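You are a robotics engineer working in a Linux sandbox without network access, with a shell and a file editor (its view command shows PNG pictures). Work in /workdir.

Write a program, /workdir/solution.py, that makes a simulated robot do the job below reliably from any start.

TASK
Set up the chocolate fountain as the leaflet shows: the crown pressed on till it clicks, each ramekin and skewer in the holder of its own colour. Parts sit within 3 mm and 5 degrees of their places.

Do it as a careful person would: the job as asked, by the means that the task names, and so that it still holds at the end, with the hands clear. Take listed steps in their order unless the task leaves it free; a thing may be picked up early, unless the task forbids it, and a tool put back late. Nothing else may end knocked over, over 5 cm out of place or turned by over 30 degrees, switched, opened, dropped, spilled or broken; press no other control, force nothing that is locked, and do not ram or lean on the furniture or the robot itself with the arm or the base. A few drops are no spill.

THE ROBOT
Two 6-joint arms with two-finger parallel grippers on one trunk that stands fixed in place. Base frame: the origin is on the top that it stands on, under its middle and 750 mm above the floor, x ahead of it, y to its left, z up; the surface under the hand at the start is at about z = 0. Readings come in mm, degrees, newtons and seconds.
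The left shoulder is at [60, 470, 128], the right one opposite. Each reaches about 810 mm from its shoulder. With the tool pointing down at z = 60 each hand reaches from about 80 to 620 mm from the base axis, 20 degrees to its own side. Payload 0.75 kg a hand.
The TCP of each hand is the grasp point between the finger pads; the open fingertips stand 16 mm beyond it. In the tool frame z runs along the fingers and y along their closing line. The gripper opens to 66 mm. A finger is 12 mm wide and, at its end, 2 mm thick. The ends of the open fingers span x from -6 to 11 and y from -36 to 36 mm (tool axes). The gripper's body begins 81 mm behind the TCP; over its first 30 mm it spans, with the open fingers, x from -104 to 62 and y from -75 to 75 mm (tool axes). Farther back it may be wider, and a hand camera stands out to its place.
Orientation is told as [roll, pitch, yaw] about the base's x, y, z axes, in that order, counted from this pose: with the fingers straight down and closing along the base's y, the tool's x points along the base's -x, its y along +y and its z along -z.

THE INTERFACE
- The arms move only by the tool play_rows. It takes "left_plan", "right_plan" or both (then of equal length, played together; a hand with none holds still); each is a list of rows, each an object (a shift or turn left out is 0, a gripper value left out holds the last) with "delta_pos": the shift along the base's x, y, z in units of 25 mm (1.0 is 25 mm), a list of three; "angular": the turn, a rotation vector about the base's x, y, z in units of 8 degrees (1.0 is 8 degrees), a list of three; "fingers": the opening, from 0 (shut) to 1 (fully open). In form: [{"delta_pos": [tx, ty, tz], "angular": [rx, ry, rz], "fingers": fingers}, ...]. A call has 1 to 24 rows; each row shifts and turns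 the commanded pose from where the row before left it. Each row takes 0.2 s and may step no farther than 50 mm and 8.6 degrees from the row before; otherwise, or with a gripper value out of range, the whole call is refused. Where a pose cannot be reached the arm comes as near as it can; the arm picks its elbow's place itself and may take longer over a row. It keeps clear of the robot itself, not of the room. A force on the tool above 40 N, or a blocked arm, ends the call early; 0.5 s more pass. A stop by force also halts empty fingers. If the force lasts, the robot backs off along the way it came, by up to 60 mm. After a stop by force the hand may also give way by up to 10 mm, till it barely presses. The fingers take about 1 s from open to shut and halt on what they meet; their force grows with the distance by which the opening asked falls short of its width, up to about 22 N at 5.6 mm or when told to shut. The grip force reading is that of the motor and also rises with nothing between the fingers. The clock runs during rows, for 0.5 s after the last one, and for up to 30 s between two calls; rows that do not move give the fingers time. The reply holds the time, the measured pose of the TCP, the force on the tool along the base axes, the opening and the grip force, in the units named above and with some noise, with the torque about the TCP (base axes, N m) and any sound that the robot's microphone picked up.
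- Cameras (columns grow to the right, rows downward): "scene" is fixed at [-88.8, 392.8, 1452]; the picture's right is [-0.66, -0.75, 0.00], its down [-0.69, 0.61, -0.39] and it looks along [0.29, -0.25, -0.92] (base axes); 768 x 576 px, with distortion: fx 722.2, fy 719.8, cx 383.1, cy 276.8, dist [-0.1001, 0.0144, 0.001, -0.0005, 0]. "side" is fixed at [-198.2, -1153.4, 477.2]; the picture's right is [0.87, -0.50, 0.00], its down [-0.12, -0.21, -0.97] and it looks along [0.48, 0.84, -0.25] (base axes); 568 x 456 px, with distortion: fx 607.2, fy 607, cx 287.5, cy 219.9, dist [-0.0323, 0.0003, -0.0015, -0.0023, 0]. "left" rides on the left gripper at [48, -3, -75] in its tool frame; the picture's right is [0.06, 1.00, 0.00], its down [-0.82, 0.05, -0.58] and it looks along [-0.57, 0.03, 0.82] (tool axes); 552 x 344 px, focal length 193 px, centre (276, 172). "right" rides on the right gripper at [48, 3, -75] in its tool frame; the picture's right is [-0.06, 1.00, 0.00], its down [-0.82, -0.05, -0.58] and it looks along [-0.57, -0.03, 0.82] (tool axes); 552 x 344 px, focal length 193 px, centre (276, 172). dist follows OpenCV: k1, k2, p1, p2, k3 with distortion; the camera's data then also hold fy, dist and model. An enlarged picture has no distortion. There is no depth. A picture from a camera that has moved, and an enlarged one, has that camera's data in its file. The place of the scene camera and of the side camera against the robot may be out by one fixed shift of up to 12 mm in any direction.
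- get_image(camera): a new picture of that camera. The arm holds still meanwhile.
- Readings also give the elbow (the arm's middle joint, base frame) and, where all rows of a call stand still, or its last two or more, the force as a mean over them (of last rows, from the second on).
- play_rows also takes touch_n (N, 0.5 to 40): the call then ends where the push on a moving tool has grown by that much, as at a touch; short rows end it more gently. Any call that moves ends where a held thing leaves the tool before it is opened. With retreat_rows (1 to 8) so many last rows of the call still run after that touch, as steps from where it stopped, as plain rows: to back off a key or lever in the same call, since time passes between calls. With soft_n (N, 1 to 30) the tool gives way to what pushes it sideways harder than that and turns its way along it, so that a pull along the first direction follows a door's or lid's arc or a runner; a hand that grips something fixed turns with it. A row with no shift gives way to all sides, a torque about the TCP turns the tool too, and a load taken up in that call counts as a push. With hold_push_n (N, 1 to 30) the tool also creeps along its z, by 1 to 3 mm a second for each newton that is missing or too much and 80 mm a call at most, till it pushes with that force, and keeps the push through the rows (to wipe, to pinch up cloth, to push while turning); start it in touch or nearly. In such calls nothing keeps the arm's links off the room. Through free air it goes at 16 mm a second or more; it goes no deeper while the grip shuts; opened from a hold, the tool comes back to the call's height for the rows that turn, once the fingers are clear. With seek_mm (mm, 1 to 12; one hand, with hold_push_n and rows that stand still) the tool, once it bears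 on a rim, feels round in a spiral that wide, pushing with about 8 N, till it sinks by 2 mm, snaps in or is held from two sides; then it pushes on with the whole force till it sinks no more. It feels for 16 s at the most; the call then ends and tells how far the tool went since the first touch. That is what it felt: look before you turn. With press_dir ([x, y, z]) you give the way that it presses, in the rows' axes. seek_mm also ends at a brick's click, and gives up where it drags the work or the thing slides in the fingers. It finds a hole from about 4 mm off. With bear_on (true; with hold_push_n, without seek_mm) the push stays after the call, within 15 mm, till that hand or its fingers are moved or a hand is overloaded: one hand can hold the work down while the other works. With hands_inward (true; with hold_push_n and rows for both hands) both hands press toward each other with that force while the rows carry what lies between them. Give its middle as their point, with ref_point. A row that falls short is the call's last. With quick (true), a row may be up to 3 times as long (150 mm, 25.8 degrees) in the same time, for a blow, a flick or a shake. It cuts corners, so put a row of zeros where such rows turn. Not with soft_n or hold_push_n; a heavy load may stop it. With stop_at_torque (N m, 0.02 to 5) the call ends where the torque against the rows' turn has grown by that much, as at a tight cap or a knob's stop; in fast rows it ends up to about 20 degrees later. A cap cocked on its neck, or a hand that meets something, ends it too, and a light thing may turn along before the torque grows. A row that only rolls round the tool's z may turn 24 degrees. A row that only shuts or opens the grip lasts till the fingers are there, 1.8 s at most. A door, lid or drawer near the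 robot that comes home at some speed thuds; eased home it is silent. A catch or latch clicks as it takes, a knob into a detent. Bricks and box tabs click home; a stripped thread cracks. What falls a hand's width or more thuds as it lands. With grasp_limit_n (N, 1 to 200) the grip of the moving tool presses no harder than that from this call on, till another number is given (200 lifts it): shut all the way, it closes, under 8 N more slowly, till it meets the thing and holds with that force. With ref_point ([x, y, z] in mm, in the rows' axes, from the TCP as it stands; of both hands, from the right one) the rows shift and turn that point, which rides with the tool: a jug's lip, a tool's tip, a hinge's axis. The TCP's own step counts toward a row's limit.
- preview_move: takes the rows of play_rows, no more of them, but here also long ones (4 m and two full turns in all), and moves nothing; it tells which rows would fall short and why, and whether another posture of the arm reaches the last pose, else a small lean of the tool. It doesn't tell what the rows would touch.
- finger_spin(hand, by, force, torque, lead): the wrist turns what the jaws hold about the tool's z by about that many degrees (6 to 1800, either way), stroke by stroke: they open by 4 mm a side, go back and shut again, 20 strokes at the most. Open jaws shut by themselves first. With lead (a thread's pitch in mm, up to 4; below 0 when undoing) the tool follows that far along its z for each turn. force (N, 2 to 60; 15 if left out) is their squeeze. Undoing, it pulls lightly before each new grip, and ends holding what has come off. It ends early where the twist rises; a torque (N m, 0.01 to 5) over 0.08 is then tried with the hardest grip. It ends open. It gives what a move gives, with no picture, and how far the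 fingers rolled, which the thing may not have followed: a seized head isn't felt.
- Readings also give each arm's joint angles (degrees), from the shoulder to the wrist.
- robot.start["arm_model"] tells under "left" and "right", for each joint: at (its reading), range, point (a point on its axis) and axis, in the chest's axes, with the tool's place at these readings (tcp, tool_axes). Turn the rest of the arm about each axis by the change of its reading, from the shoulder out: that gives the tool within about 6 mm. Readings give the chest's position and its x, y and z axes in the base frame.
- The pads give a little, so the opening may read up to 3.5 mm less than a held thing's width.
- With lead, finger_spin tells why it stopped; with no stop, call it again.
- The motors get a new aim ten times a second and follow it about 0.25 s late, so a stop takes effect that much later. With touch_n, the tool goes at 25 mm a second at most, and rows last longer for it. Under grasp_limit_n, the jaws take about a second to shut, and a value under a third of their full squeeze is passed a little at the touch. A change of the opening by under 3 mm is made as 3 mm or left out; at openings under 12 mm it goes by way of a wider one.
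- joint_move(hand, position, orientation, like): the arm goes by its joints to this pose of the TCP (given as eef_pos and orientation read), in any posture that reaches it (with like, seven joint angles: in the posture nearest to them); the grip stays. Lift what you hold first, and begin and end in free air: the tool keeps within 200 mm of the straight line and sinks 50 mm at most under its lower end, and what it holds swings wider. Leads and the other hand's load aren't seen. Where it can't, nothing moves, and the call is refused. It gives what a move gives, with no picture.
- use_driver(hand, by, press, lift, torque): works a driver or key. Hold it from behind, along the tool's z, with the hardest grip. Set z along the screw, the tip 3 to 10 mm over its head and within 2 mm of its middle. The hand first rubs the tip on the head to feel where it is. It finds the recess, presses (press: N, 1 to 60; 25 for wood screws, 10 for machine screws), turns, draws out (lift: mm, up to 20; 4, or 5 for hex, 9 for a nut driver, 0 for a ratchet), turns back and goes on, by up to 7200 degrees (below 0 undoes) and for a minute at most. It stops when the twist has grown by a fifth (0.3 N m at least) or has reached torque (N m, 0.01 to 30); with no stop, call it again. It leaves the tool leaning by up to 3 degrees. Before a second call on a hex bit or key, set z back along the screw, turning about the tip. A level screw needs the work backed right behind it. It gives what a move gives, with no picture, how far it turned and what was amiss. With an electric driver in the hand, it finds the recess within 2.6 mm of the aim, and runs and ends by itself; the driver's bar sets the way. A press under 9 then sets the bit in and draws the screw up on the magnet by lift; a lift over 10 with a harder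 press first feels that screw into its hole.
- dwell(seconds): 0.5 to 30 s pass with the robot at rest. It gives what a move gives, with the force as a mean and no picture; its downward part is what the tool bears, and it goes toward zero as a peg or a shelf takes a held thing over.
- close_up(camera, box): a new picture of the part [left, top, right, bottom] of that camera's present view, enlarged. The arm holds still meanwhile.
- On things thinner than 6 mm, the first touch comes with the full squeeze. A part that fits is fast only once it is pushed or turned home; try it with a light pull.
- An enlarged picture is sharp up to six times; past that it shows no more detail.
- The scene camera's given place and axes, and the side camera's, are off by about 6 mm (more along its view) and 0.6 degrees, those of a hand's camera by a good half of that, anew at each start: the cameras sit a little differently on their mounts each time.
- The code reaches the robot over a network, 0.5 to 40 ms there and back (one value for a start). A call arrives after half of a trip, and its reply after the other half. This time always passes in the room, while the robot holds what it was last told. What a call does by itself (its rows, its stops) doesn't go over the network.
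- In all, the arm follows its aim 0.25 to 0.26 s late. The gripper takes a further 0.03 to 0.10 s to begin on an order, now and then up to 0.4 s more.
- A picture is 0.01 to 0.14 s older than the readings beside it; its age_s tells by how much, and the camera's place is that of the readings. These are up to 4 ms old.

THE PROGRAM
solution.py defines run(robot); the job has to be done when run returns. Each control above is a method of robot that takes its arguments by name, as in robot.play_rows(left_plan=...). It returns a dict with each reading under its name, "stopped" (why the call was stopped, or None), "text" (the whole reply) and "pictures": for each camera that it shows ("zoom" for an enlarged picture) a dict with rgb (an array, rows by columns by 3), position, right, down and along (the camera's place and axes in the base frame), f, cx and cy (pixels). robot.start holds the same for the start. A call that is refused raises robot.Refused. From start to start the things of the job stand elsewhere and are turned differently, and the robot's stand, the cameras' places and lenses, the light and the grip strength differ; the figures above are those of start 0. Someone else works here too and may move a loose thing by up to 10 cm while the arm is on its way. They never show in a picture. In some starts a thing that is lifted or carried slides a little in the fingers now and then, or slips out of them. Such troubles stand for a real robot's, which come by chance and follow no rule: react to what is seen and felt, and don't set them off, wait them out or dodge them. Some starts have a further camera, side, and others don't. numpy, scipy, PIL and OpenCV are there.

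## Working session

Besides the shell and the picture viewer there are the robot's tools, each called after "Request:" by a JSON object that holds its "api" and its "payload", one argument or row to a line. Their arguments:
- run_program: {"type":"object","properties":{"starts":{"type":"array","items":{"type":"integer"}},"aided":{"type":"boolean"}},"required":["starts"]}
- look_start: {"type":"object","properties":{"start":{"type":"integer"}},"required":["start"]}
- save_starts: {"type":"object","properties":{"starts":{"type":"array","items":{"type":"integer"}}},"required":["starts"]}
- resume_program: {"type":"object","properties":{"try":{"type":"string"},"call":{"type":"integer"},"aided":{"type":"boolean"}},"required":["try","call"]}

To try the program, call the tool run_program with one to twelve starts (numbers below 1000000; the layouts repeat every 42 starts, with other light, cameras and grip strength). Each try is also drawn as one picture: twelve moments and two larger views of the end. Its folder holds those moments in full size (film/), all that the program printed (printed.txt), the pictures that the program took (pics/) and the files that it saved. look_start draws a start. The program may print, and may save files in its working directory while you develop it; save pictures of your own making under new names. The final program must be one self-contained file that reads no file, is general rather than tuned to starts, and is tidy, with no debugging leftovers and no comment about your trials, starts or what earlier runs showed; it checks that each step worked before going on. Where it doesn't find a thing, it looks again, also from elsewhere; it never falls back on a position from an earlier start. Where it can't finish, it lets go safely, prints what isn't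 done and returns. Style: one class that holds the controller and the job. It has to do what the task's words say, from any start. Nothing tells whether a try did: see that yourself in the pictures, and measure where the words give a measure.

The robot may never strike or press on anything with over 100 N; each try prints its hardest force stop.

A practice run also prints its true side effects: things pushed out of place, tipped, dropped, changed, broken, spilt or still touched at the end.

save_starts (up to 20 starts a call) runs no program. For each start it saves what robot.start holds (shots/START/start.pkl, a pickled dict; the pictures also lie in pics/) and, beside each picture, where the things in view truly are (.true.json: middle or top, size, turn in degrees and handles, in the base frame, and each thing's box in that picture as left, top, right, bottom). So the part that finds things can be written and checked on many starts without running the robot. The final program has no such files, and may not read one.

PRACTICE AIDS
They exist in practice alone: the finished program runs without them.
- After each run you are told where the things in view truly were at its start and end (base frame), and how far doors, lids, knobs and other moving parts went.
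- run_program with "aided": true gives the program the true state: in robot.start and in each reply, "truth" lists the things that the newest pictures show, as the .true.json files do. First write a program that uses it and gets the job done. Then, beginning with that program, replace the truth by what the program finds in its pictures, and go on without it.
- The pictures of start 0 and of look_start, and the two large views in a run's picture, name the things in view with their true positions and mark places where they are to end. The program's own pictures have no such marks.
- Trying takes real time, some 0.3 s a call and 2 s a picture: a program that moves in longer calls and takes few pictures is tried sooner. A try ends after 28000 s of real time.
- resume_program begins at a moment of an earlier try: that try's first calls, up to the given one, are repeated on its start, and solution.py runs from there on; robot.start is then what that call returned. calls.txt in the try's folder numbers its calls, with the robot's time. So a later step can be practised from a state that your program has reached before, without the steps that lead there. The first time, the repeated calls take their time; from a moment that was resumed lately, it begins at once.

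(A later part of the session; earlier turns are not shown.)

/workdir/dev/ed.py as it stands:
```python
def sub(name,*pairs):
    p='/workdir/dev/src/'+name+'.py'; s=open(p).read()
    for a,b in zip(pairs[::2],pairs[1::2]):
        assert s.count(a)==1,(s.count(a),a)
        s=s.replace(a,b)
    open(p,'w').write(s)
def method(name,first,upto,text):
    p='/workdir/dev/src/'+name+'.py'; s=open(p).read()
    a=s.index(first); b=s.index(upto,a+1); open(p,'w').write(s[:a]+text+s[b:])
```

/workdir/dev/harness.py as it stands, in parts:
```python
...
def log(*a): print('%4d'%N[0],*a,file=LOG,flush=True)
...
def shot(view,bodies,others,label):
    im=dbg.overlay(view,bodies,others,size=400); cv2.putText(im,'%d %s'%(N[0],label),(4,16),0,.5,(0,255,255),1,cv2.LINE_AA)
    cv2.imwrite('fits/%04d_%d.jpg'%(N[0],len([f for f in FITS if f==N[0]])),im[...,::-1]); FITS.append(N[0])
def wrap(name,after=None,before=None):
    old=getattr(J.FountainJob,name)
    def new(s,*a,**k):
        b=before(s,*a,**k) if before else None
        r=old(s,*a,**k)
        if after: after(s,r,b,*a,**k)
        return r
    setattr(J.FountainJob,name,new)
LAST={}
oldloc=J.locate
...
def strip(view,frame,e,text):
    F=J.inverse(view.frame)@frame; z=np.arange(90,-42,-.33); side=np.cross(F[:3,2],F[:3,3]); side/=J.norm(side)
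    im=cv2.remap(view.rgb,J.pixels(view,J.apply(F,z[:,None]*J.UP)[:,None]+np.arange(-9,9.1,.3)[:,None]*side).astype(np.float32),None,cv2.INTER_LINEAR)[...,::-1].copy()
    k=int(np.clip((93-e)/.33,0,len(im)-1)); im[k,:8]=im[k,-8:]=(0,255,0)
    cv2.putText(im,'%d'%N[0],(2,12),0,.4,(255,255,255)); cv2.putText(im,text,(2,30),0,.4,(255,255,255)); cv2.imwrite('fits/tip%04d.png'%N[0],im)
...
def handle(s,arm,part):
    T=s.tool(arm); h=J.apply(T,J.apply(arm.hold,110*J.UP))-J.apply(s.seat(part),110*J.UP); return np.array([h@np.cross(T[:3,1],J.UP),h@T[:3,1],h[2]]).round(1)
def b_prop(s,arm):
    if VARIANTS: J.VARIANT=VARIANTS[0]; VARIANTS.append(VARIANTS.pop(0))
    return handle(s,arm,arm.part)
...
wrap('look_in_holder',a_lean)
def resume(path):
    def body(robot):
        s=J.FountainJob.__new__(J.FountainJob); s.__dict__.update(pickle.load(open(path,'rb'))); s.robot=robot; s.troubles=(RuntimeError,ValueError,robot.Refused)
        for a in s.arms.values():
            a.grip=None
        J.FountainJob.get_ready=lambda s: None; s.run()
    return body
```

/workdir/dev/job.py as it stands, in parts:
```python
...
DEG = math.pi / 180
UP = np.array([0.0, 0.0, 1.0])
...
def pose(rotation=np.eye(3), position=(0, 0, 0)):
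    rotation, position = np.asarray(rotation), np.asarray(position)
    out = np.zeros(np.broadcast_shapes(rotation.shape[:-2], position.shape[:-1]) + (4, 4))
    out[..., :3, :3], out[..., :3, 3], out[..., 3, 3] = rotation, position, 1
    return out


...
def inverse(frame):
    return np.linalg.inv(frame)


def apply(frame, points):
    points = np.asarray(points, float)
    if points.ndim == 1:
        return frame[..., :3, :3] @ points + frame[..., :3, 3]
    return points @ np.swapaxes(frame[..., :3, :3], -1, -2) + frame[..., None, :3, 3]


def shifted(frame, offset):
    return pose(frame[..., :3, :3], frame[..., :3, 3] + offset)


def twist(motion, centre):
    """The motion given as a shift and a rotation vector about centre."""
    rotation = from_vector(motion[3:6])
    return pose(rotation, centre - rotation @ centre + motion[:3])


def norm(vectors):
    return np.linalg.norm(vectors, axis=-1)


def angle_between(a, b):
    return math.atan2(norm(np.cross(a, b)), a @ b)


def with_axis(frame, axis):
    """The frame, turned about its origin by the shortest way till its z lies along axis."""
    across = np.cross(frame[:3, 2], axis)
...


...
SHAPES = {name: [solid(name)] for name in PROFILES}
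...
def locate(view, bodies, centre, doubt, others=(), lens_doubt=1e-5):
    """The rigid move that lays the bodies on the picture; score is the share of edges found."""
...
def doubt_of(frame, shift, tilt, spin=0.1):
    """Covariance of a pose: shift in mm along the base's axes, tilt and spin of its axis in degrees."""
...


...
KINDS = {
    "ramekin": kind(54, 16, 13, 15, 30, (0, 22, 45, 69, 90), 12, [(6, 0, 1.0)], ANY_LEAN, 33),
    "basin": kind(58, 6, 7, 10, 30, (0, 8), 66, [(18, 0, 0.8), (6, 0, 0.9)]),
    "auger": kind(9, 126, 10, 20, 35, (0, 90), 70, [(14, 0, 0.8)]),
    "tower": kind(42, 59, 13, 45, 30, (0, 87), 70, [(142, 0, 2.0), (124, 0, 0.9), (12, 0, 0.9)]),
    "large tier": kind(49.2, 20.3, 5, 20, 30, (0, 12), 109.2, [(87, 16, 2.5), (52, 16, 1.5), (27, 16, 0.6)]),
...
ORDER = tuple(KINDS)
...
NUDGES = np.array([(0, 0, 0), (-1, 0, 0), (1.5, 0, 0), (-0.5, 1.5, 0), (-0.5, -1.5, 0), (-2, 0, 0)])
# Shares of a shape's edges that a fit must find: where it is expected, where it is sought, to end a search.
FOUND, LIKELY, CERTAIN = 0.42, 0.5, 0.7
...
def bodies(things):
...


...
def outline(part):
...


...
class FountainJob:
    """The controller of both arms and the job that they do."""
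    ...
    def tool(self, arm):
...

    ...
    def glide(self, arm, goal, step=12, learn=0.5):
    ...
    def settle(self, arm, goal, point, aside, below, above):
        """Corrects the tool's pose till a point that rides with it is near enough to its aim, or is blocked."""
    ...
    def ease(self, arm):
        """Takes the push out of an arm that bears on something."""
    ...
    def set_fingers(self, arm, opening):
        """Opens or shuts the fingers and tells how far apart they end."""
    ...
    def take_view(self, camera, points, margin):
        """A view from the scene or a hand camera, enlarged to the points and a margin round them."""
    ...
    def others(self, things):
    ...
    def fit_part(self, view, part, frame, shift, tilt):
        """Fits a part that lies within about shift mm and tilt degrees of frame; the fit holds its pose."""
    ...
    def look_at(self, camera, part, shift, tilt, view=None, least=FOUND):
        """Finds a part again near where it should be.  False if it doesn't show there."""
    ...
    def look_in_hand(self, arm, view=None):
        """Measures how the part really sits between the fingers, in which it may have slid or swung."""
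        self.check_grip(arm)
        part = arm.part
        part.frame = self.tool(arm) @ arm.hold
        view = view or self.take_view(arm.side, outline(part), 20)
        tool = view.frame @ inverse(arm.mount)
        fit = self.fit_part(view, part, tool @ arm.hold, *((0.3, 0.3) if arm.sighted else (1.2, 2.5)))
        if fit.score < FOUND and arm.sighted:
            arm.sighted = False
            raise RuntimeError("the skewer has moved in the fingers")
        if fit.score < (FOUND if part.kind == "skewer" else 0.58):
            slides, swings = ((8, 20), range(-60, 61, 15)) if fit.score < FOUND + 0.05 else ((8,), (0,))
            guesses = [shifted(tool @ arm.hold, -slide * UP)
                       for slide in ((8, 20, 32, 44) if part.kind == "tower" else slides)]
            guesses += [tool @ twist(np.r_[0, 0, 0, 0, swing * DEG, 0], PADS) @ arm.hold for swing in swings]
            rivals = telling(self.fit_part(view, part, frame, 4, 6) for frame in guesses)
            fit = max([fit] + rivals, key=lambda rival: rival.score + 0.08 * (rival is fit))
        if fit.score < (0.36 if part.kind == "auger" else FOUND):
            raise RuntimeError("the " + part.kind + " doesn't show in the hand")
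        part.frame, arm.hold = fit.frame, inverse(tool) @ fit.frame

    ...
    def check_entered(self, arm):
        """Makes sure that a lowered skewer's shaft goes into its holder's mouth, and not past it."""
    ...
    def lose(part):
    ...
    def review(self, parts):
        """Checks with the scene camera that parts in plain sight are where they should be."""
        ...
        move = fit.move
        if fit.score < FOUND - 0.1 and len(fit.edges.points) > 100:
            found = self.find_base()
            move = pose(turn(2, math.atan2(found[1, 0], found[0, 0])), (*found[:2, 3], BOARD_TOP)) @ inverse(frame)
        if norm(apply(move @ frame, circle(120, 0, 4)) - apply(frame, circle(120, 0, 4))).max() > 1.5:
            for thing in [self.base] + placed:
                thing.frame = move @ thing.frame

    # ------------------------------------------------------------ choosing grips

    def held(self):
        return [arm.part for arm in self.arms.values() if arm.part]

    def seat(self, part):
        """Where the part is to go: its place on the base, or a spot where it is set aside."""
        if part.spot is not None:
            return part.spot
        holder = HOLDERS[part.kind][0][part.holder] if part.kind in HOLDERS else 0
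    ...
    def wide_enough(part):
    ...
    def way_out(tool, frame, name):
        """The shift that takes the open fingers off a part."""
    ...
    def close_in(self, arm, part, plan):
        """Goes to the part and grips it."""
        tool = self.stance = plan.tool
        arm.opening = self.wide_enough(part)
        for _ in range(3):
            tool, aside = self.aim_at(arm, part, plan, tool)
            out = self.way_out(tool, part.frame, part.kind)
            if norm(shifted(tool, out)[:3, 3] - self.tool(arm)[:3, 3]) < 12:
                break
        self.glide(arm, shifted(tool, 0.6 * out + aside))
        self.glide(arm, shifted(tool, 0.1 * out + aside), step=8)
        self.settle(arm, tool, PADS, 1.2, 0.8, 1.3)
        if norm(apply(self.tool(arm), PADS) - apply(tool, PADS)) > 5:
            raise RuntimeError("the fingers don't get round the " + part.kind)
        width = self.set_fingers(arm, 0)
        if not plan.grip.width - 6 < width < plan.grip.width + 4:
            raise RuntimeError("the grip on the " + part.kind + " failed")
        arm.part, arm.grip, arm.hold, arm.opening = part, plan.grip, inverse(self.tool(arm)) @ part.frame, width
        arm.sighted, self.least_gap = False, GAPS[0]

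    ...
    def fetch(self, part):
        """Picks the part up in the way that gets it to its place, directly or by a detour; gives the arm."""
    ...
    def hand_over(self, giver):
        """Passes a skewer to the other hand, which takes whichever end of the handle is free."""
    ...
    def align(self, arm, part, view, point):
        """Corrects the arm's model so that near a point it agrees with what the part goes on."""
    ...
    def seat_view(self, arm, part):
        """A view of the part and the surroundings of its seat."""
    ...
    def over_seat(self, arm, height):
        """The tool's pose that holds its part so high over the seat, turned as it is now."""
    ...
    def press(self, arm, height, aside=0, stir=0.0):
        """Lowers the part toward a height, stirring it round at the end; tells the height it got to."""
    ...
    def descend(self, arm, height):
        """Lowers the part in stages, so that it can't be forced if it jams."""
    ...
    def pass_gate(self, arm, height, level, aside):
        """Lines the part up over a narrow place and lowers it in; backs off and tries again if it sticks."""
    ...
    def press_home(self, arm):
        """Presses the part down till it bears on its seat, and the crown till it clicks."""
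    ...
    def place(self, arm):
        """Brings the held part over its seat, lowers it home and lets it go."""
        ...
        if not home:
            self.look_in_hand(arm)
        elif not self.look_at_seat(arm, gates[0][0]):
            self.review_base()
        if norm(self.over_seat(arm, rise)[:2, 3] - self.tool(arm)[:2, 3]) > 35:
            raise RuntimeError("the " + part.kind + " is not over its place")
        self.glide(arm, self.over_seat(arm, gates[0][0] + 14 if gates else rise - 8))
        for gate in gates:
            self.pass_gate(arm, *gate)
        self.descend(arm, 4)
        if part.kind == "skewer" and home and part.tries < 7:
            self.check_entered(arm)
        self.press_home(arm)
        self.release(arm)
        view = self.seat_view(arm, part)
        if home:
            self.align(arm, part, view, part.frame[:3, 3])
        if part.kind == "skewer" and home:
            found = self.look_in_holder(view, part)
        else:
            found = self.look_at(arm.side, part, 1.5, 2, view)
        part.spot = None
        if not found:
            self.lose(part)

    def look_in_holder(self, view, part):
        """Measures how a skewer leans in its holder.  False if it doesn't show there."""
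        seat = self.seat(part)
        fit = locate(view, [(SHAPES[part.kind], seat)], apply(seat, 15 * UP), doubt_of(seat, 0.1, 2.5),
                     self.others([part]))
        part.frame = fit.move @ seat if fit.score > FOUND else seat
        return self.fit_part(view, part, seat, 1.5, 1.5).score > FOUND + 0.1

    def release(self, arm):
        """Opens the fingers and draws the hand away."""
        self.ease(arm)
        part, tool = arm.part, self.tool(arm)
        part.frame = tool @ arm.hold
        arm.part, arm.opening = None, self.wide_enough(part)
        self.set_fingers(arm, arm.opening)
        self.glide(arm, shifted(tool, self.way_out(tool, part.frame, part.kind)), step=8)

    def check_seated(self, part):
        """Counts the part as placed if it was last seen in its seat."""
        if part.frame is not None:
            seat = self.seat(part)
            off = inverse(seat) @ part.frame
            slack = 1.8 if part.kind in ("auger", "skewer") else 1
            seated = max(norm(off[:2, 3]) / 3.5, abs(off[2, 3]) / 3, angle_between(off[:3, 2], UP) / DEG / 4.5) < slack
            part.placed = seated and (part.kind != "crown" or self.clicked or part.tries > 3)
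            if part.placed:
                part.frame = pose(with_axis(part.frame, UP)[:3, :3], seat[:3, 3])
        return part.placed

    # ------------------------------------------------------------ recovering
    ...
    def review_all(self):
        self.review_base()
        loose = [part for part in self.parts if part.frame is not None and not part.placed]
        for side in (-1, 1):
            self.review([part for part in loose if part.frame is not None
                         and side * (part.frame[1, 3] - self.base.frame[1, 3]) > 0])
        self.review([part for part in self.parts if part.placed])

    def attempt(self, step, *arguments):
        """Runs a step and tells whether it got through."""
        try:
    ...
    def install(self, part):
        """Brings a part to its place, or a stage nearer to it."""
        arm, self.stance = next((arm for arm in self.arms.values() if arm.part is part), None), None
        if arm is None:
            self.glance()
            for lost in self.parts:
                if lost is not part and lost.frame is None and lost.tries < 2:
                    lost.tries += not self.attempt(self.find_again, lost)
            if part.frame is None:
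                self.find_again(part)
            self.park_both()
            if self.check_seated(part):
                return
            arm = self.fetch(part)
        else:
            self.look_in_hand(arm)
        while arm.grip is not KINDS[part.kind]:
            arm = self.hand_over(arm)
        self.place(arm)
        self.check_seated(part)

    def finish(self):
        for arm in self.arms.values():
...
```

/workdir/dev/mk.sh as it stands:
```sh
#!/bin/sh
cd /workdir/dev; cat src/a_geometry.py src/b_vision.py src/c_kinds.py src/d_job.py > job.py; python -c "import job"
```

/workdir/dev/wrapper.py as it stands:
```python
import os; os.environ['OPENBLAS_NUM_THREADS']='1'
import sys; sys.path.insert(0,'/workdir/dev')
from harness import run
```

Request:
{"api": "resume_program", "payload": {
  "try": "043_start161",
  "call": 371
}}

```text
start 161: the program ran to its end; ended at 868 s after 274 calls; force stops 0; side effects: none; picture: runs/046_start161/film.png
truly, at the start (base frame, mm): fountain base middle [397.0, 21.0, 54.0], turned -90.0 degrees; fountain basin middle [456.0, 258.0, 32.0], turned -90.0 degrees; auger middle [497.0, 393.0, 95.0], turned -90.0 degrees; fountain tower middle [433.0, -154.0, 77.0], turned 3.0 degrees; large tier middle [278.0, 386.0, 27.0], turned -92.0 degrees; medium tier middle [305.0, 233.0, 25.0], turned -90.0 degrees; small tier middle [544.0, -431.0, 18.0], turned -104.0 degrees; strawberry ramekin middle [255.0, -189.0, 34.0], turned 143.0 degrees; sponge ramekin middle [198.0, -339.0, 27.0], turned -82.0 degrees; marshmallow ramekin middle [331.0, -296.0, 34.0], turned -126.0 degrees; dipping skewer middle [505.0, -194.0, 88.0], turned -90.0 degrees; dipping skewer middle [502.0, -352.0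, 88.0], turned -90.0 degrees; dipping skewer middle [502.0, -274.0, 88.0], turned -90.0 degrees; dipping skewer middle [505.0, -158.0, 88.0], turned -90.0 degrees; dipping skewer middle [506.0, -312.0, 88.0], turned -90.0 degrees; dipping skewer middle [505.0, -236.0, 88.0], turned -90.0 degrees
truly, at the end (base frame, mm): fountain base middle [397.0, 21.0, 54.0], turned -90.0 degrees; fountain basin middle [398.0, 21.0, 98.0], turned -110.0 degrees; auger middle [397.0, 21.0, 153.0], turned -128.0 degrees; fountain tower middle [398.0, 20.0, 147.0], turned 91.0 degrees; large tier middle [399.0, 20.0, 136.0], turned -110.0 degrees; medium tier middle [398.0, 20.0, 165.0], turned -82.0 degrees; small tier middle [398.0, 20.0, 191.0], turned -42.0 degrees; strawberry ramekin middle [322.0, 93.0, 46.0], turned 133.0 degrees; sponge ramekin middle [292.0, 21.0, 46.0], turned 64.0 degrees; marshmallow ramekin middle [322.0, -52.0, 46.0], turned -95.0 degrees; dipping skewer middle [403.0, 142.0, 88.0], turned 12.0 degrees; dipping skewer middle [445.0, 132.0, 88.0], turned 43.0 degrees; dipping skewer middle [481.0, 106.0, 88.0], turned 44.0 degrees; dipping skewer middle [485.0, -61.0, 88.0], turned -120.0 degrees; dipping skewer middle [449.0, -86.0, 88.0], turned -80.0 degrees; dipping skewer middle [407.0, -96.0, 88.0], turned -69.0 degrees
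The fountain is set up.
```

```bash
cd /workdir/dev; grep -n "PROP\|eased\|opened\|LEAN\|TROUBLE\|STOP" ../runs/046_start161/log.txt; grep -B1 "PROP" ../runs/046_start161/log.txt | grep settle; python /tmp/lean2.py 46
```

```text
29:  33   PROP (1.3, 0.9, 1) [0.1 0.7 3.9] [ 3.6  0.4 -0.3] F [4.9, 5.6, 5.3]
30:  34   eased [ 3.6  0.5 -0.4]
31:  35   opened [ 3.6  0.3 -0.2]
35:  37   LEAN True [ 3. -0.] 3.0
70:  83   PROP (1.3, 0.9, -1) [-0.5 -0.2  6.3] [-2.8 -0.  -0.6] F [-6.2, 4.8, 1.0]
71:  84   eased [-2.7  0.3 -0.6]
72:  85   opened [-2.8  0.7 -0.7]
76:  87   LEAN True [-6.7 -1.5] 6.9
101: 118   PROP (0, 3.3, 1) [0.3 0.4 3.6] [ 3.5  0.8 -0.2] F [1.1, 1.4, 7.3]
102: 119   eased [ 3.6  0.7 -0.2]
103: 120   opened [ 3.5  0.5 -0.2]
107: 122   LEAN True [3.8 0. ] 3.8
143: 174   PROP (0, 3.3, -1) [ 0.3 -0.4  4.1] [-3.2 -0.  -1.9] F [-2.6, 2.8, 2.8]
144: 175   eased [-3.  -0.1 -1.9]
145: 176   opened [-2.8  0.2 -2. ]
149: 178   LEAN True [-7.3 -1.4] 7.4
174: 213   PROP (0.7, 2, 1) [-0.6  0.7  5.8] [ 2.6  0.1 -0.8] F [2.5, 3.6, 9.0]
175: 214   eased [ 2.6  0.1 -0.8]
176: 215   opened [ 2.9  0.5 -0.6]
180: 217   LEAN True [6.2 1.8] 6.5
216: 267   PROP (0.7, 2, -1) [-0.1 -0.3  3.9] [-3.1 -0.3 -0.6] F [0.5, -0.6, 5.1]
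217: 268   eased [-3.1 -0.3 -0.7]
218: 269   opened [-3.   0.1 -0.7]
222: 271   LEAN True [-6.9 -1.7] 7.2
  32   settle 1 [-0.4  0.3 -0.6]
  82   settle 2 [-0.3 -0.2 -0.5]
 117   settle 3 [-0.2  0.   0.8]
 173   settle 5 [-0.4  0.1 -0.3]
 212   settle 6 [-0.   0.6 -0.2]
 266   settle 5 [-0.2 -0.1 -0. ]
46 161 r 3 scene [-3.3  0.2] 3.3 hand [-3. -0.] 3.0 0.79 hand2 [-2.8 -0.3] 2.8 0.78
46 161 l 2 scene [ 7.8 -2.2] 8.1 hand [ 6.7 -1.5] 6.9 0.80 hand2 [ 7.3 -1.5] 7.4 0.80
46 161 r 4 scene [-3.9  0. ] 3.9 hand [-3.8  0. ] 3.8 0.72 hand2 [-3.2 -0.5] 3.2 0.72
46 161 l 1 scene [ 7.7 -1.8] 7.9 hand [ 7.2 -1.4] 7.4 0.81 hand2 [ 7.7 -1.4] 7.8 0.82
46 161 r 5 scene [-6.4  2.1] 6.7 hand [-6.2  1.8] 6.5 0.71 hand2 [-6.3  1.8] 6.6 0.71
[ 0. -0.] [0.3 0.4]
[ 0.  -0.3] [0.6 0.3]
```

```bash
cd /workdir/dev && cat > exp_lean.py <<'E'
import harness, job as J, numpy as np
from harness import log, wrap
def measure(s,arm,part,label):
    v=s.seat_view(arm,part); F=s.seat(part); group=[s.base]+[o for o in s.parts if o.placed and o.kind in J.ORDER[:2]]
    f=harness.oldloc(v,J.bodies(group),F[:3,3],J.doubt_of(F,1.5,.4,.5),s.others(group)); F2=f.move@F
    g=harness.oldloc(v,[(J.SHAPES['skewer'],F2)],J.apply(F2,15*J.UP),J.doubt_of(F2,(.3,.3,1.5),2.5),s.others([part]))
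    T=s.tool(arm); R=np.array([np.cross(T[:3,1],J.UP),T[:3,1],J.UP]); G=g.move@F2
    harness.shot(v,[(J.SHAPES['skewer'],G),(J.SHAPES['base'],F2)],[],label)
    log('  MEAS',label,'handle',(R@(J.apply(G,110*J.UP)-J.apply(F2,110*J.UP))).round(1),'%.2f %.2f'%(f.score,g.score),'base',(R@f.motion[:3]).round(1),(R@np.degrees(f.motion[3:6])).round(2),
        'inhand',J.apply(J.inverse(v.frame@J.inverse(arm.mount))@G,110*J.UP).round(1),J.apply(arm.hold,110*J.UP).round(1))
old=J.FountainJob.release
def release(s,arm):
    part=arm.part
    if part.kind!='skewer' or part.spot is not None: return old(s,arm)
    part.frame=s.tool(arm)@arm.hold
    measure(s,arm,part,'held'); s.ease(arm); tool=s.tool(arm); measure(s,arm,part,'eased')
    arm.part,arm.opening=None,s.wide_enough(part)
    s.set_fingers(arm,arm.opening); measure(s,arm,part,'open')
    s.glide(arm,J.shifted(tool,s.way_out(tool,part.frame,part.kind)),step=8); measure(s,arm,part,'away')
J.FountainJob.release=release
E
cat > ../solution.py <<'E'
import os; os.environ['OPENBLAS_NUM_THREADS']='1'
import sys; sys.path.insert(0,'/workdir/dev')
import harness, exp_lean
harness.VARIANTS+=[(1.3,.9,-1),(1.3,.9,1),(1.3,.9,1),(1.3,.9,-1),(.7,2,-1),(.7,2,1)]
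def run(robot): harness.run(robot, harness.resume(open('/workdir/dev/resume.txt').read().strip()))
E
```

```text
(no output)
```

Request:
{"api": "resume_program", "payload": {
  "try": "043_start161",
  "call": 371
}}

```text
start 161: the program ran to its end; ended at 872 s after 295 calls; force stops 0; side effects: none; picture: runs/047_start161/film.png
truly, at the start (base frame, mm): fountain base middle [397.0, 21.0, 54.0], turned -90.0 degrees; fountain basin middle [456.0, 258.0, 32.0], turned -90.0 degrees; auger middle [497.0, 393.0, 95.0], turned -90.0 degrees; fountain tower middle [433.0, -154.0, 77.0], turned 3.0 degrees; large tier middle [278.0, 386.0, 27.0], turned -92.0 degrees; medium tier middle [305.0, 233.0, 25.0], turned -90.0 degrees; small tier middle [544.0, -431.0, 18.0], turned -104.0 degrees; strawberry ramekin middle [255.0, -189.0, 34.0], turned 143.0 degrees; sponge ramekin middle [198.0, -339.0, 27.0], turned -82.0 degrees; marshmallow ramekin middle [331.0, -296.0, 34.0], turned -126.0 degrees; dipping skewer middle [505.0, -194.0, 88.0], turned -90.0 degrees; dipping skewer middle [502.0, -352.0, 88.0], turned -90.0 degrees; dipping skewer middle [502.0, -274.0, 88.0], turned -90.0 degrees; dipping skewer middle [505.0, -158.0, 88.0], turned -90.0 degrees; dipping skewer middle [506.0, -312.0, 88.0], turned -90.0 degrees; dipping skewer middle [505.0, -236.0, 88.0], turned -90.0 degrees
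truly, at the end (base frame, mm): fountain base middle [397.0, 21.0, 54.0], turned -90.0 degrees; fountain basin middle [398.0, 21.0, 98.0], turned -110.0 degrees; auger middle [397.0, 21.0, 153.0], turned -128.0 degrees; fountain tower middle [398.0, 20.0, 147.0], turned 91.0 degrees; large tier middle [399.0, 20.0, 136.0], turned -110.0 degrees; medium tier middle [398.0, 20.0, 165.0], turned -82.0 degrees; small tier middle [398.0, 20.0, 191.0], turned -42.0 degrees; strawberry ramekin middle [322.0, 93.0, 46.0], turned 133.0 degrees; sponge ramekin middle [292.0, 21.0, 46.0], turned 64.0 degrees; marshmallow ramekin middle [322.0, -52.0, 46.0], turned -95.0 degrees; dipping skewer middle [407.0, 138.0, 88.0], turned 14.0 degrees; dipping skewer middle [446.0, 132.0, 88.0], turned 39.0 degrees; dipping skewer middle [486.0, 102.0, 88.0], turned 29.0 degrees; dipping skewer middle [482.0, -65.0, 88.0], turned -131.0 degrees; dipping skewer middle [449.0, -86.0, 88.0], turned -69.0 degrees; dipping skewer middle [404.0, -101.0, 88.0], turned -68.0 degrees
The fountain is set up.
```

```bash
cd /workdir/dev; grep "PROP\|MEAS\|LEAN\|TROUBLE\|STOP" ../runs/047_start161/log.txt
```

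```text
  31   PROP (1.3, 0.9, -1) [ 0.2 -0.4  7.6] [-2.9  0.3  1.2] F [6.8, 7.5, 4.4]
  32   MEAS held handle [-1.2 -0.3 -0.5] 0.69 0.79 base [-0.2  0.4 -0.1] [ 0.13  0.13 -0.15] inhand [ 3.8 -1.1 12.4] [ 5.1 -1.1 10.5]
  34   MEAS eased handle [-1.1 -0.2 -0.4] 0.68 0.80 base [-0.2  0.3 -0.2] [ 0.11  0.14 -0.17] inhand [ 3.8 -1.2 12.4] [ 5.1 -1.1 10.5]
  36   MEAS open handle [-4.6 -1.8 -1.1] 0.67 0.85 base [-0.2  0.3 -0.1] [ 0.12  0.04 -0.19] inhand [ 7.5 -2.6 11.5] [ 5.1 -1.1 10.5]
  38   MEAS away handle [-4.5 -1.7 -0.4] 0.73 0.80 base [0.  0.2 0.3] [ 0.2   0.14 -0.14] inhand [12.4 -3.3 60.6] [ 5.1 -1.1 10.5]
  39   LEAN True [-5.2 -2.5] 5.8
  87   PROP (1.3, 0.9, 1) [ 0.8 -0.6  4.9] [ 4.1 -0.3 -0.3] F [1.7, -0.9, 4.2]
  88   MEAS held handle [ 4.   0.6 -0.4] 0.77 0.76 base [-0.  -0.3 -0.5] [-0.07  0.18  0.11] inhand [ 5.9 -0.5 11.3] [ 5.9 -0.7 11.2]
  90   MEAS eased handle [ 3.8  0.3 -0.8] 0.76 0.75 base [-0.2 -0.3 -0.4] [-0.06  0.19  0.07] inhand [ 6.  -0.6 11. ] [ 5.9 -0.7 11.2]
  92   MEAS open handle [ 6.1 -1.6 -1. ] 0.77 0.84 base [-0.1 -0.3 -0.4] [-0.06  0.2   0.09] inhand [ 3.7 -3.  12. ] [ 5.9 -0.7 11.2]
  94   MEAS away handle [ 5.6 -1.6 -0.8] 0.82 0.80 base [0.  0.1 0.2] [-0.06  0.23  0.12] inhand [ 8.7 -3.1 61.4] [ 5.9 -0.7 11.2]
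  95   LEAN True [ 6.7 -1.8] 6.9
 124   PROP (1.3, 0.9, 1) [0.6 0.5 5. ] [ 3.8  1.  -0.2] F [3.8, 3.9, 4.9]
 125   MEAS held handle [ 3.2  0.5 -0.4] 0.67 0.67 base [ 0.1  0.2 -0.1] [ 0.07  0.09 -0.06] inhand [ 5.1 -1.  12. ] [ 5.  -0.9 11.7]
 127   MEAS eased handle [ 3.6  0.2 -0.8] 0.67 0.70 base [ 0.1  0.3 -0.1] [ 0.08  0.1  -0.06] inhand [ 4.7 -1.  12.4] [ 5.  -0.9 11.7]
 129   MEAS open handle [ 2.8  1.1 -0.4] 0.66 0.70 base [ 0.1  0.2 -0. ] [ 0.08  0.1  -0.05] inhand [ 5.9 -0.6 11.7] [ 5.  -0.9 11.7]
 131   MEAS away handle [2.2 1.  0.5] 0.71 0.75 base [ 0.1 -0.2 -0.5] [ 0.05  0.09 -0.11] inhand [ 9.4 -1.  60.4] [ 5.  -0.9 11.7]
 132   LEAN True [3.3 1.1] 3.5
 186   PROP (1.3, 0.9, -1) [ 1.3 -0.4  4.3] [-3.3 -0.5  0. ] F [1.2, -1.0, 5.5]
 187   MEAS held handle [-2.6  0.6 -0.7] 0.77 0.76 base [ 0.3 -0.3 -0.1] [ 0.05  0.19 -0.04] inhand [ 4.8 -0.6 13.6] [ 5.3 -0.6 12.8]
 189   MEAS eased handle [-3.8  0.6 -1.1] 0.77 0.77 base [ 0.2 -0.4 -0.2] [ 0.06  0.2  -0.  ] inhand [ 5.  -0.6 13.5] [ 5.3 -0.6 12.8]
 191   MEAS open handle [-4.8  0.3 -1.6] 0.76 0.81 base [ 0.2 -0.4 -0.1] [0.05 0.17 0.02] inhand [ 6.2 -1.5 13.6] [ 5.3 -0.6 12.8]
 193   MEAS away handle [-5.8  0.3 -1.3] 0.78 0.76 base [0.  0.  0.2] [0.02 0.23 0.04] inhand [11.8 -0.6 60.1] [ 5.3 -0.6 12.8]
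 194   LEAN True [-6.2  0.4] 6.2
 229   PROP (0.7, 2, -1) [-0.4  0.5  5. ] [-3.5 -0.4  0.9] F [-0.8, -1.8, 4.2]
 230   MEAS held handle [-3.6 -0.5 -0.9] 0.72 0.65 base [0.1 0.3 0.1] [ 0.2   0.01 -0.06] inhand [ 6.  -1.2 14.4] [ 5.9 -1.1 12.7]
 232   MEAS eased handle [-4.3 -0.6 -0.7] 0.71 0.65 base [ 0.1  0.3 -0.1] [ 0.21  0.03 -0.08] inhand [ 6.4 -1.2 14.2] [ 5.9 -1.1 12.7]
 234   MEAS open handle [-4.1 -0.2 -1.4] 0.72 0.66 base [0.2 0.2 0. ] [ 0.16  0.06 -0.09] inhand [ 6.4 -0.3 14.9] [ 5.9 -1.1 12.7]
 236   MEAS away handle [-4.8 -0.2  0. ] 0.69 0.79 base [ 0.2 -0.2 -0.3] [ 0.21  0.04 -0.08] inhand [10.2 -1.4 62.3] [ 5.9 -1.1 12.7]
 237   LEAN True [-5.5 -0.7] 5.6
 284   PROP (0.7, 2, 1) [ 0.9 -0.4  4.6] [ 3.5 -0.3 -0.7] F [0.4, -1.1, 5.4]
 285   MEAS held handle [ 2.6  0.6 -0.2] 0.70 0.74 base [-0.1 -0.1 -0.3] [-0.01  0.16  0.23] inhand [ 7.  -0.5 12.7] [ 6.3 -0.7 13.7]
 287   MEAS eased handle [ 2.6  0.4 -0.4] 0.70 0.69 base [-0.2 -0.1 -0.2] [0.02 0.19 0.22] inhand [ 7.1 -0.6 12.7] [ 6.3 -0.7 13.7]
 289   MEAS open handle [ 5.4 -1.5 -0.9] 0.71 0.73 base [-0.1 -0.  -0.3] [-0.02  0.21  0.18] inhand [ 4.5 -3.2 14. ] [ 6.3 -0.7 13.7]
 291   MEAS away handle [ 4.9 -1.2 -0.2] 0.67 0.74 base [-0.1  0.2  0.1] [0.07 0.18 0.28] inhand [ 9.4 -1.5 59.3] [ 6.3 -0.7 13.7]
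 292   LEAN True [ 6.2 -1.6] 6.4
```

```bash
cd /workdir/dev && grep -n '"socket"' src/a_geometry.py | head -2; cat > exp_lean.py <<'E'
import harness, job as J, numpy as np, itertools
from harness import log, wrap
from job import UP,DEG,apply,shifted,twist,inverse
def measure(s,arm,part,label=None):
    v=s.seat_view(arm,part); F=s.seat(part); group=[s.base]+[o for o in s.parts if o.placed and o.kind in J.ORDER[:2]]
    f=harness.oldloc(v,J.bodies(group),F[:3,3],J.doubt_of(F,1.5,.4,.5),s.others(group)); F2=f.move@F
    g=harness.oldloc(v,[(J.SHAPES['skewer'],F2)],J.apply(F2,15*J.UP),J.doubt_of(F2,(.2,.2,.5),2.5),s.others([part]))
    T=s.tool(arm); R=np.array([np.cross(T[:3,1],J.UP),T[:3,1]]); G=g.move@F2
    if label: harness.shot(v,[(J.SHAPES['skewer'],G),(J.SHAPES['base'],F2)],[],label)
    return (R@(J.apply(G,110*J.UP)-J.apply(F2,110*J.UP))).round(1), inverse(f.move)@G
old=J.FountainJob.release; COUNT=[0]
TRIALS=[]
def release(s,arm):
    part=arm.part
    if part.kind!='skewer' or part.spot is not None: return old(s,arm)
    s.ease(arm); home=s.over_seat(arm,0); part.frame=s.tool(arm)@arm.hold
    arm.part,arm.opening=None,26; s.set_fingers(arm,26)
    for n,(ang,tilt,reach,z) in enumerate(TRIALS):
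        _,G=measure(s,arm,part)
        move=J.with_axis(s.seat(part),G[:3,2])@inverse(s.seat(part))
        y=home[:3,1]; lean=G[:3,2]-y*(y@G[:3,2])
        G=J.with_axis(s.seat(part),lean)
        s.settle(arm,G@inverse(s.seat(part))@home,J.PADS,.8,1,1)
        arm.opening=s.set_fingers(arm,0); arm.part=part; arm.hold=inverse(s.tool(arm))@G
        s.glide(arm,s.over_seat(arm,6),step=3)
        upright,seat=s.over_seat(arm,0),s.seat(part)
        side=np.cos(ang*DEG)*np.cross(upright[:3,1],UP)+np.sin(ang*DEG)*upright[:3,1]
        leaning=twist(np.r_[(reach-1.92*tilt)*side,tilt*DEG*np.cross(UP,side)],seat[:3,3])@upright
        s.settle(arm,shifted(leaning,5*UP),apply(arm.hold,110*UP),.5,1.5,2)
        s.glide(arm,shifted(leaning,z*UP),step=3,learn=0)
        F=s.reading[arm.side+'_ft_force']; h=harness.handle(s,arm,part)
        s.ease(arm); part.frame=s.tool(arm)@arm.hold
        a,_=measure(s,arm,part)
        arm.part,arm.opening=None,26; s.set_fingers(arm,26)
        b,_=measure(s,arm,part,'open')
        log('  TRIAL',arm.side,(ang,tilt,reach,z),'read',h,'held',a,'open',b,'%.1f'%J.norm(b))
    tool=s.tool(arm); s.glide(arm,J.shifted(tool,s.way_out(tool,part.frame,part.kind)),step=8)
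    COUNT[0]+=1
    if COUNT[0]==2: raise KeyError('enough')
J.FountainJob.release=release
E
cat > ../solution.py <<'E'
import os; os.environ['OPENBLAS_NUM_THREADS']='1'
import sys, itertools; sys.path.insert(0,'/workdir/dev')
import harness, exp_lean
harness.VARIANTS+=[(1.3,.9,-1)]
exp_lean.TRIALS+=[(a,t,3,z) for t,z in((1.3,-2),(-1.5,-2),(-1.5,1.5),(0,-2),(0,1.5)) for a in (0,180,90,270)]
def run(robot): harness.run(robot, harness.resume(open('/workdir/dev/resume.txt').read().strip()))
E
```

```text
196:    "socket": [(0, 0, 0, 0), (7.8, 0, .7, .7), (7.8, 26, 1, 0), (5.4, 26, 1, 0), (2.4, 23, 0, 0),
242:SHAPES["rack"] = [solid(name, at) for at in SOCKETS for name in ("socket", "plinth")]
```

Request:
{"api": "resume_program", "payload": {
  "try": "043_start161",
  "call": 371
}}

```text
start 161: the program ran to its end; ended at 1204 s after 728 calls; force stops 0; side effects: none; picture: runs/048_start161/film.png
truly, at the start (base frame, mm): fountain base middle [397.0, 21.0, 54.0], turned -90.0 degrees; fountain basin middle [456.0, 258.0, 32.0], turned -90.0 degrees; auger middle [497.0, 393.0, 95.0], turned -90.0 degrees; fountain tower middle [433.0, -154.0, 77.0], turned 3.0 degrees; large tier middle [278.0, 386.0, 27.0], turned -92.0 degrees; medium tier middle [305.0, 233.0, 25.0], turned -90.0 degrees; small tier middle [544.0, -431.0, 18.0], turned -104.0 degrees; strawberry ramekin middle [255.0, -189.0, 34.0], turned 143.0 degrees; sponge ramekin middle [198.0, -339.0, 27.0], turned -82.0 degrees; marshmallow ramekin middle [331.0, -296.0, 34.0], turned -126.0 degrees; dipping skewer middle [505.0, -194.0, 88.0], turned -90.0 degrees; dipping skewer middle [502.0, -352.0, 88.0], turned -90.0 degrees; dipping skewer middle [502.0,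 -274.0, 88.0], turned -90.0 degrees; dipping skewer middle [505.0, -158.0, 88.0], turned -90.0 degrees; dipping skewer middle [506.0, -312.0, 88.0], turned -90.0 degrees; dipping skewer middle [505.0, -236.0, 88.0], turned -90.0 degrees
truly, at the end (base frame, mm): fountain base middle [397.0, 21.0, 54.0], turned -90.0 degrees; fountain basin middle [398.0, 21.0, 98.0], turned -110.0 degrees; auger middle [398.0, 21.0, 153.0], turned -127.0 degrees; fountain tower middle [398.0, 20.0, 147.0], turned 91.0 degrees; large tier middle [399.0, 20.0, 136.0], turned -110.0 degrees; medium tier middle [399.0, 20.0, 165.0], turned -82.0 degrees; small tier middle [399.0, 20.0, 191.0], turned -42.0 degrees; strawberry ramekin middle [322.0, 93.0, 46.0], turned 133.0 degrees; sponge ramekin middle [293.0, 21.0, 46.0], turned 64.0 degrees; marshmallow ramekin middle [322.0, -52.0, 46.0], turned -95.0 degrees; dipping skewer middle [504.0, -192.0, 88.0], turned -90.0 degrees; dipping skewer middle [500.0, -352.0, 88.0], turned -90.0 degrees; dipping skewer middle [481.0, 103.0, 88.0], turned 45.0 degrees; dipping skewer middle [486.0, -65.0, 88.0], turned -133.0 degrees; dipping skewer middle [507.0, -310.0, 88.0], turned -90.0 degrees; dipping skewer middle [505.0, -238.0, 88.0], turned -90.0 degrees
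/harness.py", line 33, in new
    r=old(s,*a,**k)
  File "/workdir/dev/job.py", line 2119, in install
    self.place(arm)
    ~~~~~~~~~~^^^^^
  File "/workdir/dev/job.py", line 1971, in place
    self.release(arm)
    ~~~~~~~~~~~~^^^^^
  File "/workdir/dev/exp_lean.py", line 39, in release
    if COUNT[0]==2: raise KeyError('enough')
                    ^^^^^^^^^^^^^^^^^^^^^^^^
KeyError: 'enough'
```

```bash
cd /workdir/dev; grep "TRIAL\|TROUBLE\|STOP\|Error" ../runs/048_start161/log.txt
```

```text
  47   TRIAL right (0, 1.3, 3, -2) read [ 3.9 -0.2 -0.1] held [ 5.4 -0.5] open [ 4.8 -0.4] 4.8
  58   TRIAL right (180, 1.3, 3, -2) read [-2.8 -0.1  0.2] held [-3.4  0.3] open [-3.7  0.5] 3.7
  68   TRIAL right (90, 1.3, 3, -2) read [ 0.2  3.4 -0.2] held [1.4 2.4] open [-1.8  6.4] 6.6
  80   TRIAL right (270, 1.3, 3, -2) read [ 0.6 -2.6  0. ] held [-1.7 -2.1] open [-4.9  2. ] 5.3
  96   TRIAL right (0, -1.5, 3, -2) read [ 3.2  0.2 -0.2] held [ 3.4 -1.2] open [5.7 2.5] 6.2
 108   TRIAL right (180, -1.5, 3, -2) read [-2.5  0.  -0.2] held [-2.8 -0.1] open [-7.3 -0.1] 7.3
 124   TRIAL right (90, -1.5, 3, -2) read [ 0.6  0.6 -0. ] held [1.7 0.7] open [ 0.8 -6.4] 6.4
 144   TRIAL right (270, -1.5, 3, -2) read [0.5 0.5 0.2] held [ 1.1 -0.6] open [2.7 6.1] 6.7
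 160   TRIAL right (0, -1.5, 3, 1.5) read [3.  0.4 4. ] held [ 8.9 -0.1] open [ 4.2 -0.5] 4.2
 177   TRIAL right (180, -1.5, 3, 1.5) read [-3.3  0.6  0.2] held [-3.5 -0.7] open [-4.8  4.9] 6.9
 193   TRIAL right (90, -1.5, 3, 1.5) read [-0.2  0.6  0.7] held [1.  0.5] open [ 0.9 -6.6] 6.7
 213   TRIAL right (270, -1.5, 3, 1.5) read [0.1 0.3 2.2] held [4.6 0.1] open [3.4 5.1] 6.1
 233   TRIAL right (0, 0, 3, -2) read [ 4.5 -1.1 -0.3] held [6.9 0.5] open [7.1 0.3] 7.1
 248   TRIAL right (180, 0, 3, -2) read [-3.   0.1 -0.2] held [-3.8 -0.1] open [-4.1  0.5] 4.1
 263   TRIAL right (90, 0, 3, -2) read [0.3 2.1 0.2] held [1.3 1.7] open [1. 3.] 3.2
 283   TRIAL right (270, 0, 3, -2) read [ 0.7 -1.1 -0.1] held [ 0.6 -1.8] open [ 0.8 -1.7] 1.9
 303   TRIAL right (0, 0, 3, 1.5) read [3.3 0.4 2.7] held [ 6.3 -0.7] open [ 4.  -1.2] 4.2
 321   TRIAL right (180, 0, 3, 1.5) read [-4.1  0.6  1.8] held [-3.4  0.3] open [-5.5  0.4] 5.5
 338   TRIAL right (90, 0, 3, 1.5) read [0.9 1.3 2.8] held [4.9 2.2] open [2.5 3.1] 4.0
 356   TRIAL right (270, 0, 3, 1.5) read [ 0.3 -1.4  2.4] held [ 2.5 -1.4] open [ 0.6 -2.5] 2.6
 419   TRIAL left (0, 1.3, 3, -2) read [ 3.3 -0.1  0. ] held [3.8 0.5] open [4.1 0.7] 4.2
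 434   TRIAL left (180, 1.3, 3, -2) read [-3.4 -0.1  0.5] held [-4.3  1.1] open [-4.7  1.4] 4.9
 447   TRIAL left (90, 1.3, 3, -2) read [-0.1  2.4  0.1] held [0.7 3.7] open [-2.3  5.8] 6.2
 458   TRIAL left (270, 1.3, 3, -2) read [ 1.6 -2.7 -0.5] held [ 0.9 -2.1] open [-2.8 -2.6] 3.8
 473   TRIAL left (0, -1.5, 3, -2) read [ 3.3 -0.6 -0.2] held [2.8 0.8] open [3.3 0.4] 3.3
 489   TRIAL left (180, -1.5, 3, -2) read [-3.4  0.1 -0.1] held [-4.1  1. ] open [-5.6 -4.4] 7.1
 505   TRIAL left (90, -1.5, 3, -2) read [ 1.3  1.  -0.5] held [1.  1.3] open [0.7 3.8] 3.9
 524   TRIAL left (270, -1.5, 3, -2) read [ 0.4 -2.4 -0. ] held [ 0.9 -1. ] open [ 1.8 -0.5] 1.9
 537   TRIAL left (0, -1.5, 3, 1.5) read [3.2 0.1 1.3] held [6.  1.3] open [5.8 0.6] 5.8
 550   TRIAL left (180, -1.5, 3, 1.5) read [-2.7  0.1  1. ] held [-2.8  0.2] open [-5.3  3.5] 6.4
 570   TRIAL left (90, -1.5, 3, 1.5) read [-0.2  0.9  2.8] held [4.1 1.6] open [0.6 4. ] 4.0
 590   TRIAL left (270, -1.5, 3, 1.5) read [ 0.8 -1.2  3. ] held [ 3.1 -0.5] open [-0.1 -4.1] 4.1
 610   TRIAL left (0, 0, 3, -2) read [ 4.1 -0.1 -0.3] held [6.  0.5] open [6.2 0.7] 6.2
 628   TRIAL left (180, 0, 3, -2) read [-3.1 -0.3  1.2] held [-3.3 -0.2] open [-6.1  3.3] 6.9
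 644   TRIAL left (90, 0, 3, -2) read [ 0.3  1.5 -0.7] held [1.9 1.9] open [ 4.9 -1.7] 5.2
 664   TRIAL left (270, 0, 3, -2) read [ 1.3 -1.5  0.2] held [ 0.2 -1.3] open [0.3 0.8] 0.9
 679   TRIAL left (0, 0, 3, 1.5) read [3.  0.5 0.3] held [0.2 1.9] open [0.6 2. ] 2.1
 692   TRIAL left (180, 0, 3, 1.5) read [-2.6  0.1  0.9] held [-2.4  1.4] open [-5.1  2.2] 5.6
 707   TRIAL left (90, 0, 3, 1.5) read [-0.   2.1  0.5] held [1.8 2.8] open [0.9 2.8] 2.9
 727   TRIAL left (270, 0, 3, 1.5) read [-0.3 -1.8  1.5] held [-0.2 -1.5] open [-3.   0.3] 3.0
    if COUNT[0]==2: raise KeyError('enough')
KeyError: 'enough'
```

```bash
cd /workdir/dev && cp src_v7/* src/ && cat > /tmp/e1.py <<'E'
import sys; sys.path.insert(0,'/workdir/dev')
from ed import *
sub('d_job', '''        part = arm.part
        if part.kind == "crown" and part.spot is None:
            for push in (4, 10, 16, 22, 28, 34):
                self.press(arm, -push)
                if self.clicked:
                    return
        elif self.press(arm, -3) > min(KINDS[part.kind].gates[-1][0] / 3, 3.5) and part.spot is None:
            self.press(arm, -6, stir=2)
''','''        part, home, aside = arm.part, arm.part.spot is None, 0
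        if part.kind == "skewer" and home:
            # Set down along one wall of its holder, it stays nearly upright.
            aside = 3 * (-1) ** part.tries * self.tool(arm)[:3, 1]
            self.press(arm, 3, aside)
        if part.kind == "crown" and home:
            for push in (4, 10, 16, 22, 28, 34):
                self.press(arm, -push)
                if self.clicked:
                    return
        elif self.press(arm, -3, aside) > min(KINDS[part.kind].gates[-1][0] / 3, 3.5) and home:
            self.press(arm, -6, stir=2)
''',
'''            self.pass_gate(arm, *gate)
        self.descend(arm, 4)
        if part.kind == "skewer" and home and part.tries < 7:
            self.check_entered(arm)
        self.press_home(arm)
        self.release(arm)
        view = self.seat_view(arm, part)
        if home:
            self.align(arm, part, view, part.frame[:3, 3])
        if part.kind == "skewer" and home:
            part.frame = self.seat(part)
            found = self.fit_part(view, part, part.frame, 1.5, 1.5).score > FOUND + 0.1
        else:
            found = self.look_at(arm.side, part, 1.5, 2, view)
        part.spot = None
        if not found:
            self.lose(part)
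''','''            self.pass_gate(arm, *gate)
        self.set_down(arm)

    def set_down(self, arm):
        """Lowers the part the last of the way, lets it go and looks how it stands."""
        part, home = arm.part, arm.part.spot is None
        self.descend(arm, 4)
        if part.kind == "skewer" and home and part.tries < 7:
            self.check_entered(arm)
        self.press_home(arm)
        self.release(arm)
        view = self.seat_view(arm, part)
        if home:
            self.align(arm, part, view, part.frame[:3, 3])
        if part.kind == "skewer" and home:
            self.measure_lean(view, part)
            found = self.fit_part(view, part, self.seat(part), 1.5, 1.5).score > FOUND + 0.1
        else:
            found = self.look_at(arm.side, part, 1.5, 2, view)
        part.spot = None
        if not found:
            self.lose(part)

    def straighten(self, part):
        """Takes hold of a skewer that leans too far in its holder, and sets it down anew."""
        plan = self.plan(part, self.seat(part), 0)
        if plan.cost == np.inf:
            raise RuntimeError("no grip suits the skewer")
        arm = plan.arm
        self.close_in(arm, part, plan)
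        view = self.seat_view(arm, part)
        if self.align(arm, part, view, part.frame[:3, 3]) and self.measure_lean(view, part):
            arm.hold = inverse(self.tool(arm)) @ part.frame
        self.glide(arm, self.over_seat(arm, 5), step=3)
        self.set_down(arm)
''',
'''    def check_seated(self, part):
        """Counts the part as placed if it was last seen in its seat."""
        if part.frame is not None:
            seat = self.seat(part)
            off = inverse(seat) @ part.frame
            slack = 1.8 if part.kind in ("auger", "skewer") else 1
            seated = max(norm(off[:2, 3]) / 3.5, abs(off[2, 3]) / 3, angle_between(off[:3, 2], UP) / DEG / 4.5) < slack
            part.placed = seated and (part.kind != "crown" or self.clicked or part.tries > 3)
            if part.placed:
                part.frame = pose(with_axis(part.frame, UP)[:3, :3], seat[:3, 3])
        return part.placed
''','''    def overhang(self, part, frame):
        """How far a skewer's top is off its holder's axis."""
        return norm(apply(inverse(self.seat(part)) @ frame, 128 * UP)[:2])

    def measure_lean(self, view, part):
        """Finds how a skewer leans in its holder.  False if that doesn't show; it is then taken to be upright."""
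        seat = self.seat(part)
        fit = locate(view, [(SHAPES[part.kind], seat)], apply(seat, 15 * UP), doubt_of(seat, 0.1, 2.5),
                     self.others([part]))
        shows = fit.score > FOUND and self.overhang(part, fit.move @ seat) < 2 * OVERHANG
        part.frame = fit.move @ seat if shows else seat
        return shows

    def is_in_seat(self, part):
        off = inverse(self.seat(part)) @ part.frame
        slack = 1.8 if part.kind in ("auger", "skewer") else 1
        return max(norm(off[:2, 3]) / 3.5, abs(off[2, 3]) / 3, angle_between(off[:3, 2], UP) / DEG / 4.5) < slack

    def check_seated(self, part):
        """Counts the part as placed if it was last seen in its seat, the crown clicked and a skewer upright enough."""
        if part.frame is not None:
            part.placed = (self.is_in_seat(part) and (part.kind != "crown" or self.clicked or part.tries > 3)
                           and (part.kind != "skewer" or self.overhang(part, part.frame) < OVERHANG + part.tries / 8))
            if part.placed:
                part.frame = pose(with_axis(part.frame, UP)[:3, :3], self.seat(part)[:3, 3])
        return part.placed
''',
'''        self.review([part for part in self.parts if part.placed])

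''','''        self.review([part for part in self.parts if part.placed])
        self.review_skewers()

''',
'''    # ------------------------------------------------------------ choosing grips
''','''    def review_skewers(self):
        """Checks with the scene camera that no skewer has since tipped across its holder."""
        skewers, frame = [part for part in self.parts if part.placed and part.kind == "skewer"], self.base.frame
        if skewers:
            view = self.take_view("scene", np.concatenate([outline(part) for part in skewers]), 40)
            fit = locate(view, bodies([self.base]), frame[:3, 3], doubt_of(frame, (1, 1, 0.3), 0.03, 0.5),
                         self.others([self.base]))
            view.frame = inverse(fit.move) @ view.frame
            for part in skewers if fit.score > FOUND else ():
                self.measure_lean(view, part)
                self.check_seated(part)

    # ------------------------------------------------------------ choosing grips
''',
'''                return
            arm = self.fetch(part)
        else:
            self.look_in_hand(arm)
        while arm.grip is not KINDS[part.kind]:
            arm = self.hand_over(arm)
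        self.place(arm)
        self.check_seated(part)
''','''                return
        if arm is None and part.kind == "skewer" and self.is_in_seat(part):
            self.straighten(part)
        else:
            if arm:
                self.look_in_hand(arm)
            arm = arm or self.fetch(part)
            while arm.grip is not KINDS[part.kind]:
                arm = self.hand_over(arm)
            self.place(arm)
        self.check_seated(part)
''',
'''        for _ in range(3):
            while todo''','''        for _ in range(5):
            while todo''')
sub('c_kinds','''# Shares of a shape's edges''','''# How far a skewer's top may stand off its holder's axis; at 6.6 mm its middle is 3 mm off.
OVERHANG = 5.5
# Shares of a shape's edges''')
E
python /tmp/e1.py; ./mk.sh; python - <<'E'
s=open('harness.py').read()
i=s.index('def b_prop'); j=s.index('def resume')
s=s[:i]+'''wrap('ease',lambda s,r,b,arm: log('  eased',handle(s,arm,arm.part)) if arm.part and arm.part.kind=='skewer' and arm.part.holder is not None else 0)
def a_lean(s,r,b,view,part):
    h=J.apply(part.frame,128*J.UP)-J.apply(s.seat(part),128*J.UP)
    y=s.tool(s.arms[view.camera])[:3,1] if view.camera!='scene' else None
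    log('  LEAN',sys._getframe(2).f_code.co_name,view.camera,'holder',part.holder,'try',part.tries,r,'%.2f'%LAST['fit'].score,h[:2].round(1),'top %.1f'%J.norm(h[:2]),'' if y is None else 'tool %s'%np.array([h@np.cross(y,J.UP),h@y]).round(1))
wrap('measure_lean',a_lean)
'''+s[j:]
open('harness.py','w').write(s)
E
cp wrapper.py ../solution.py; grep -n "class Record" -A8 job.py; awk 'length>120' job.py
```

```text
(no output)
```

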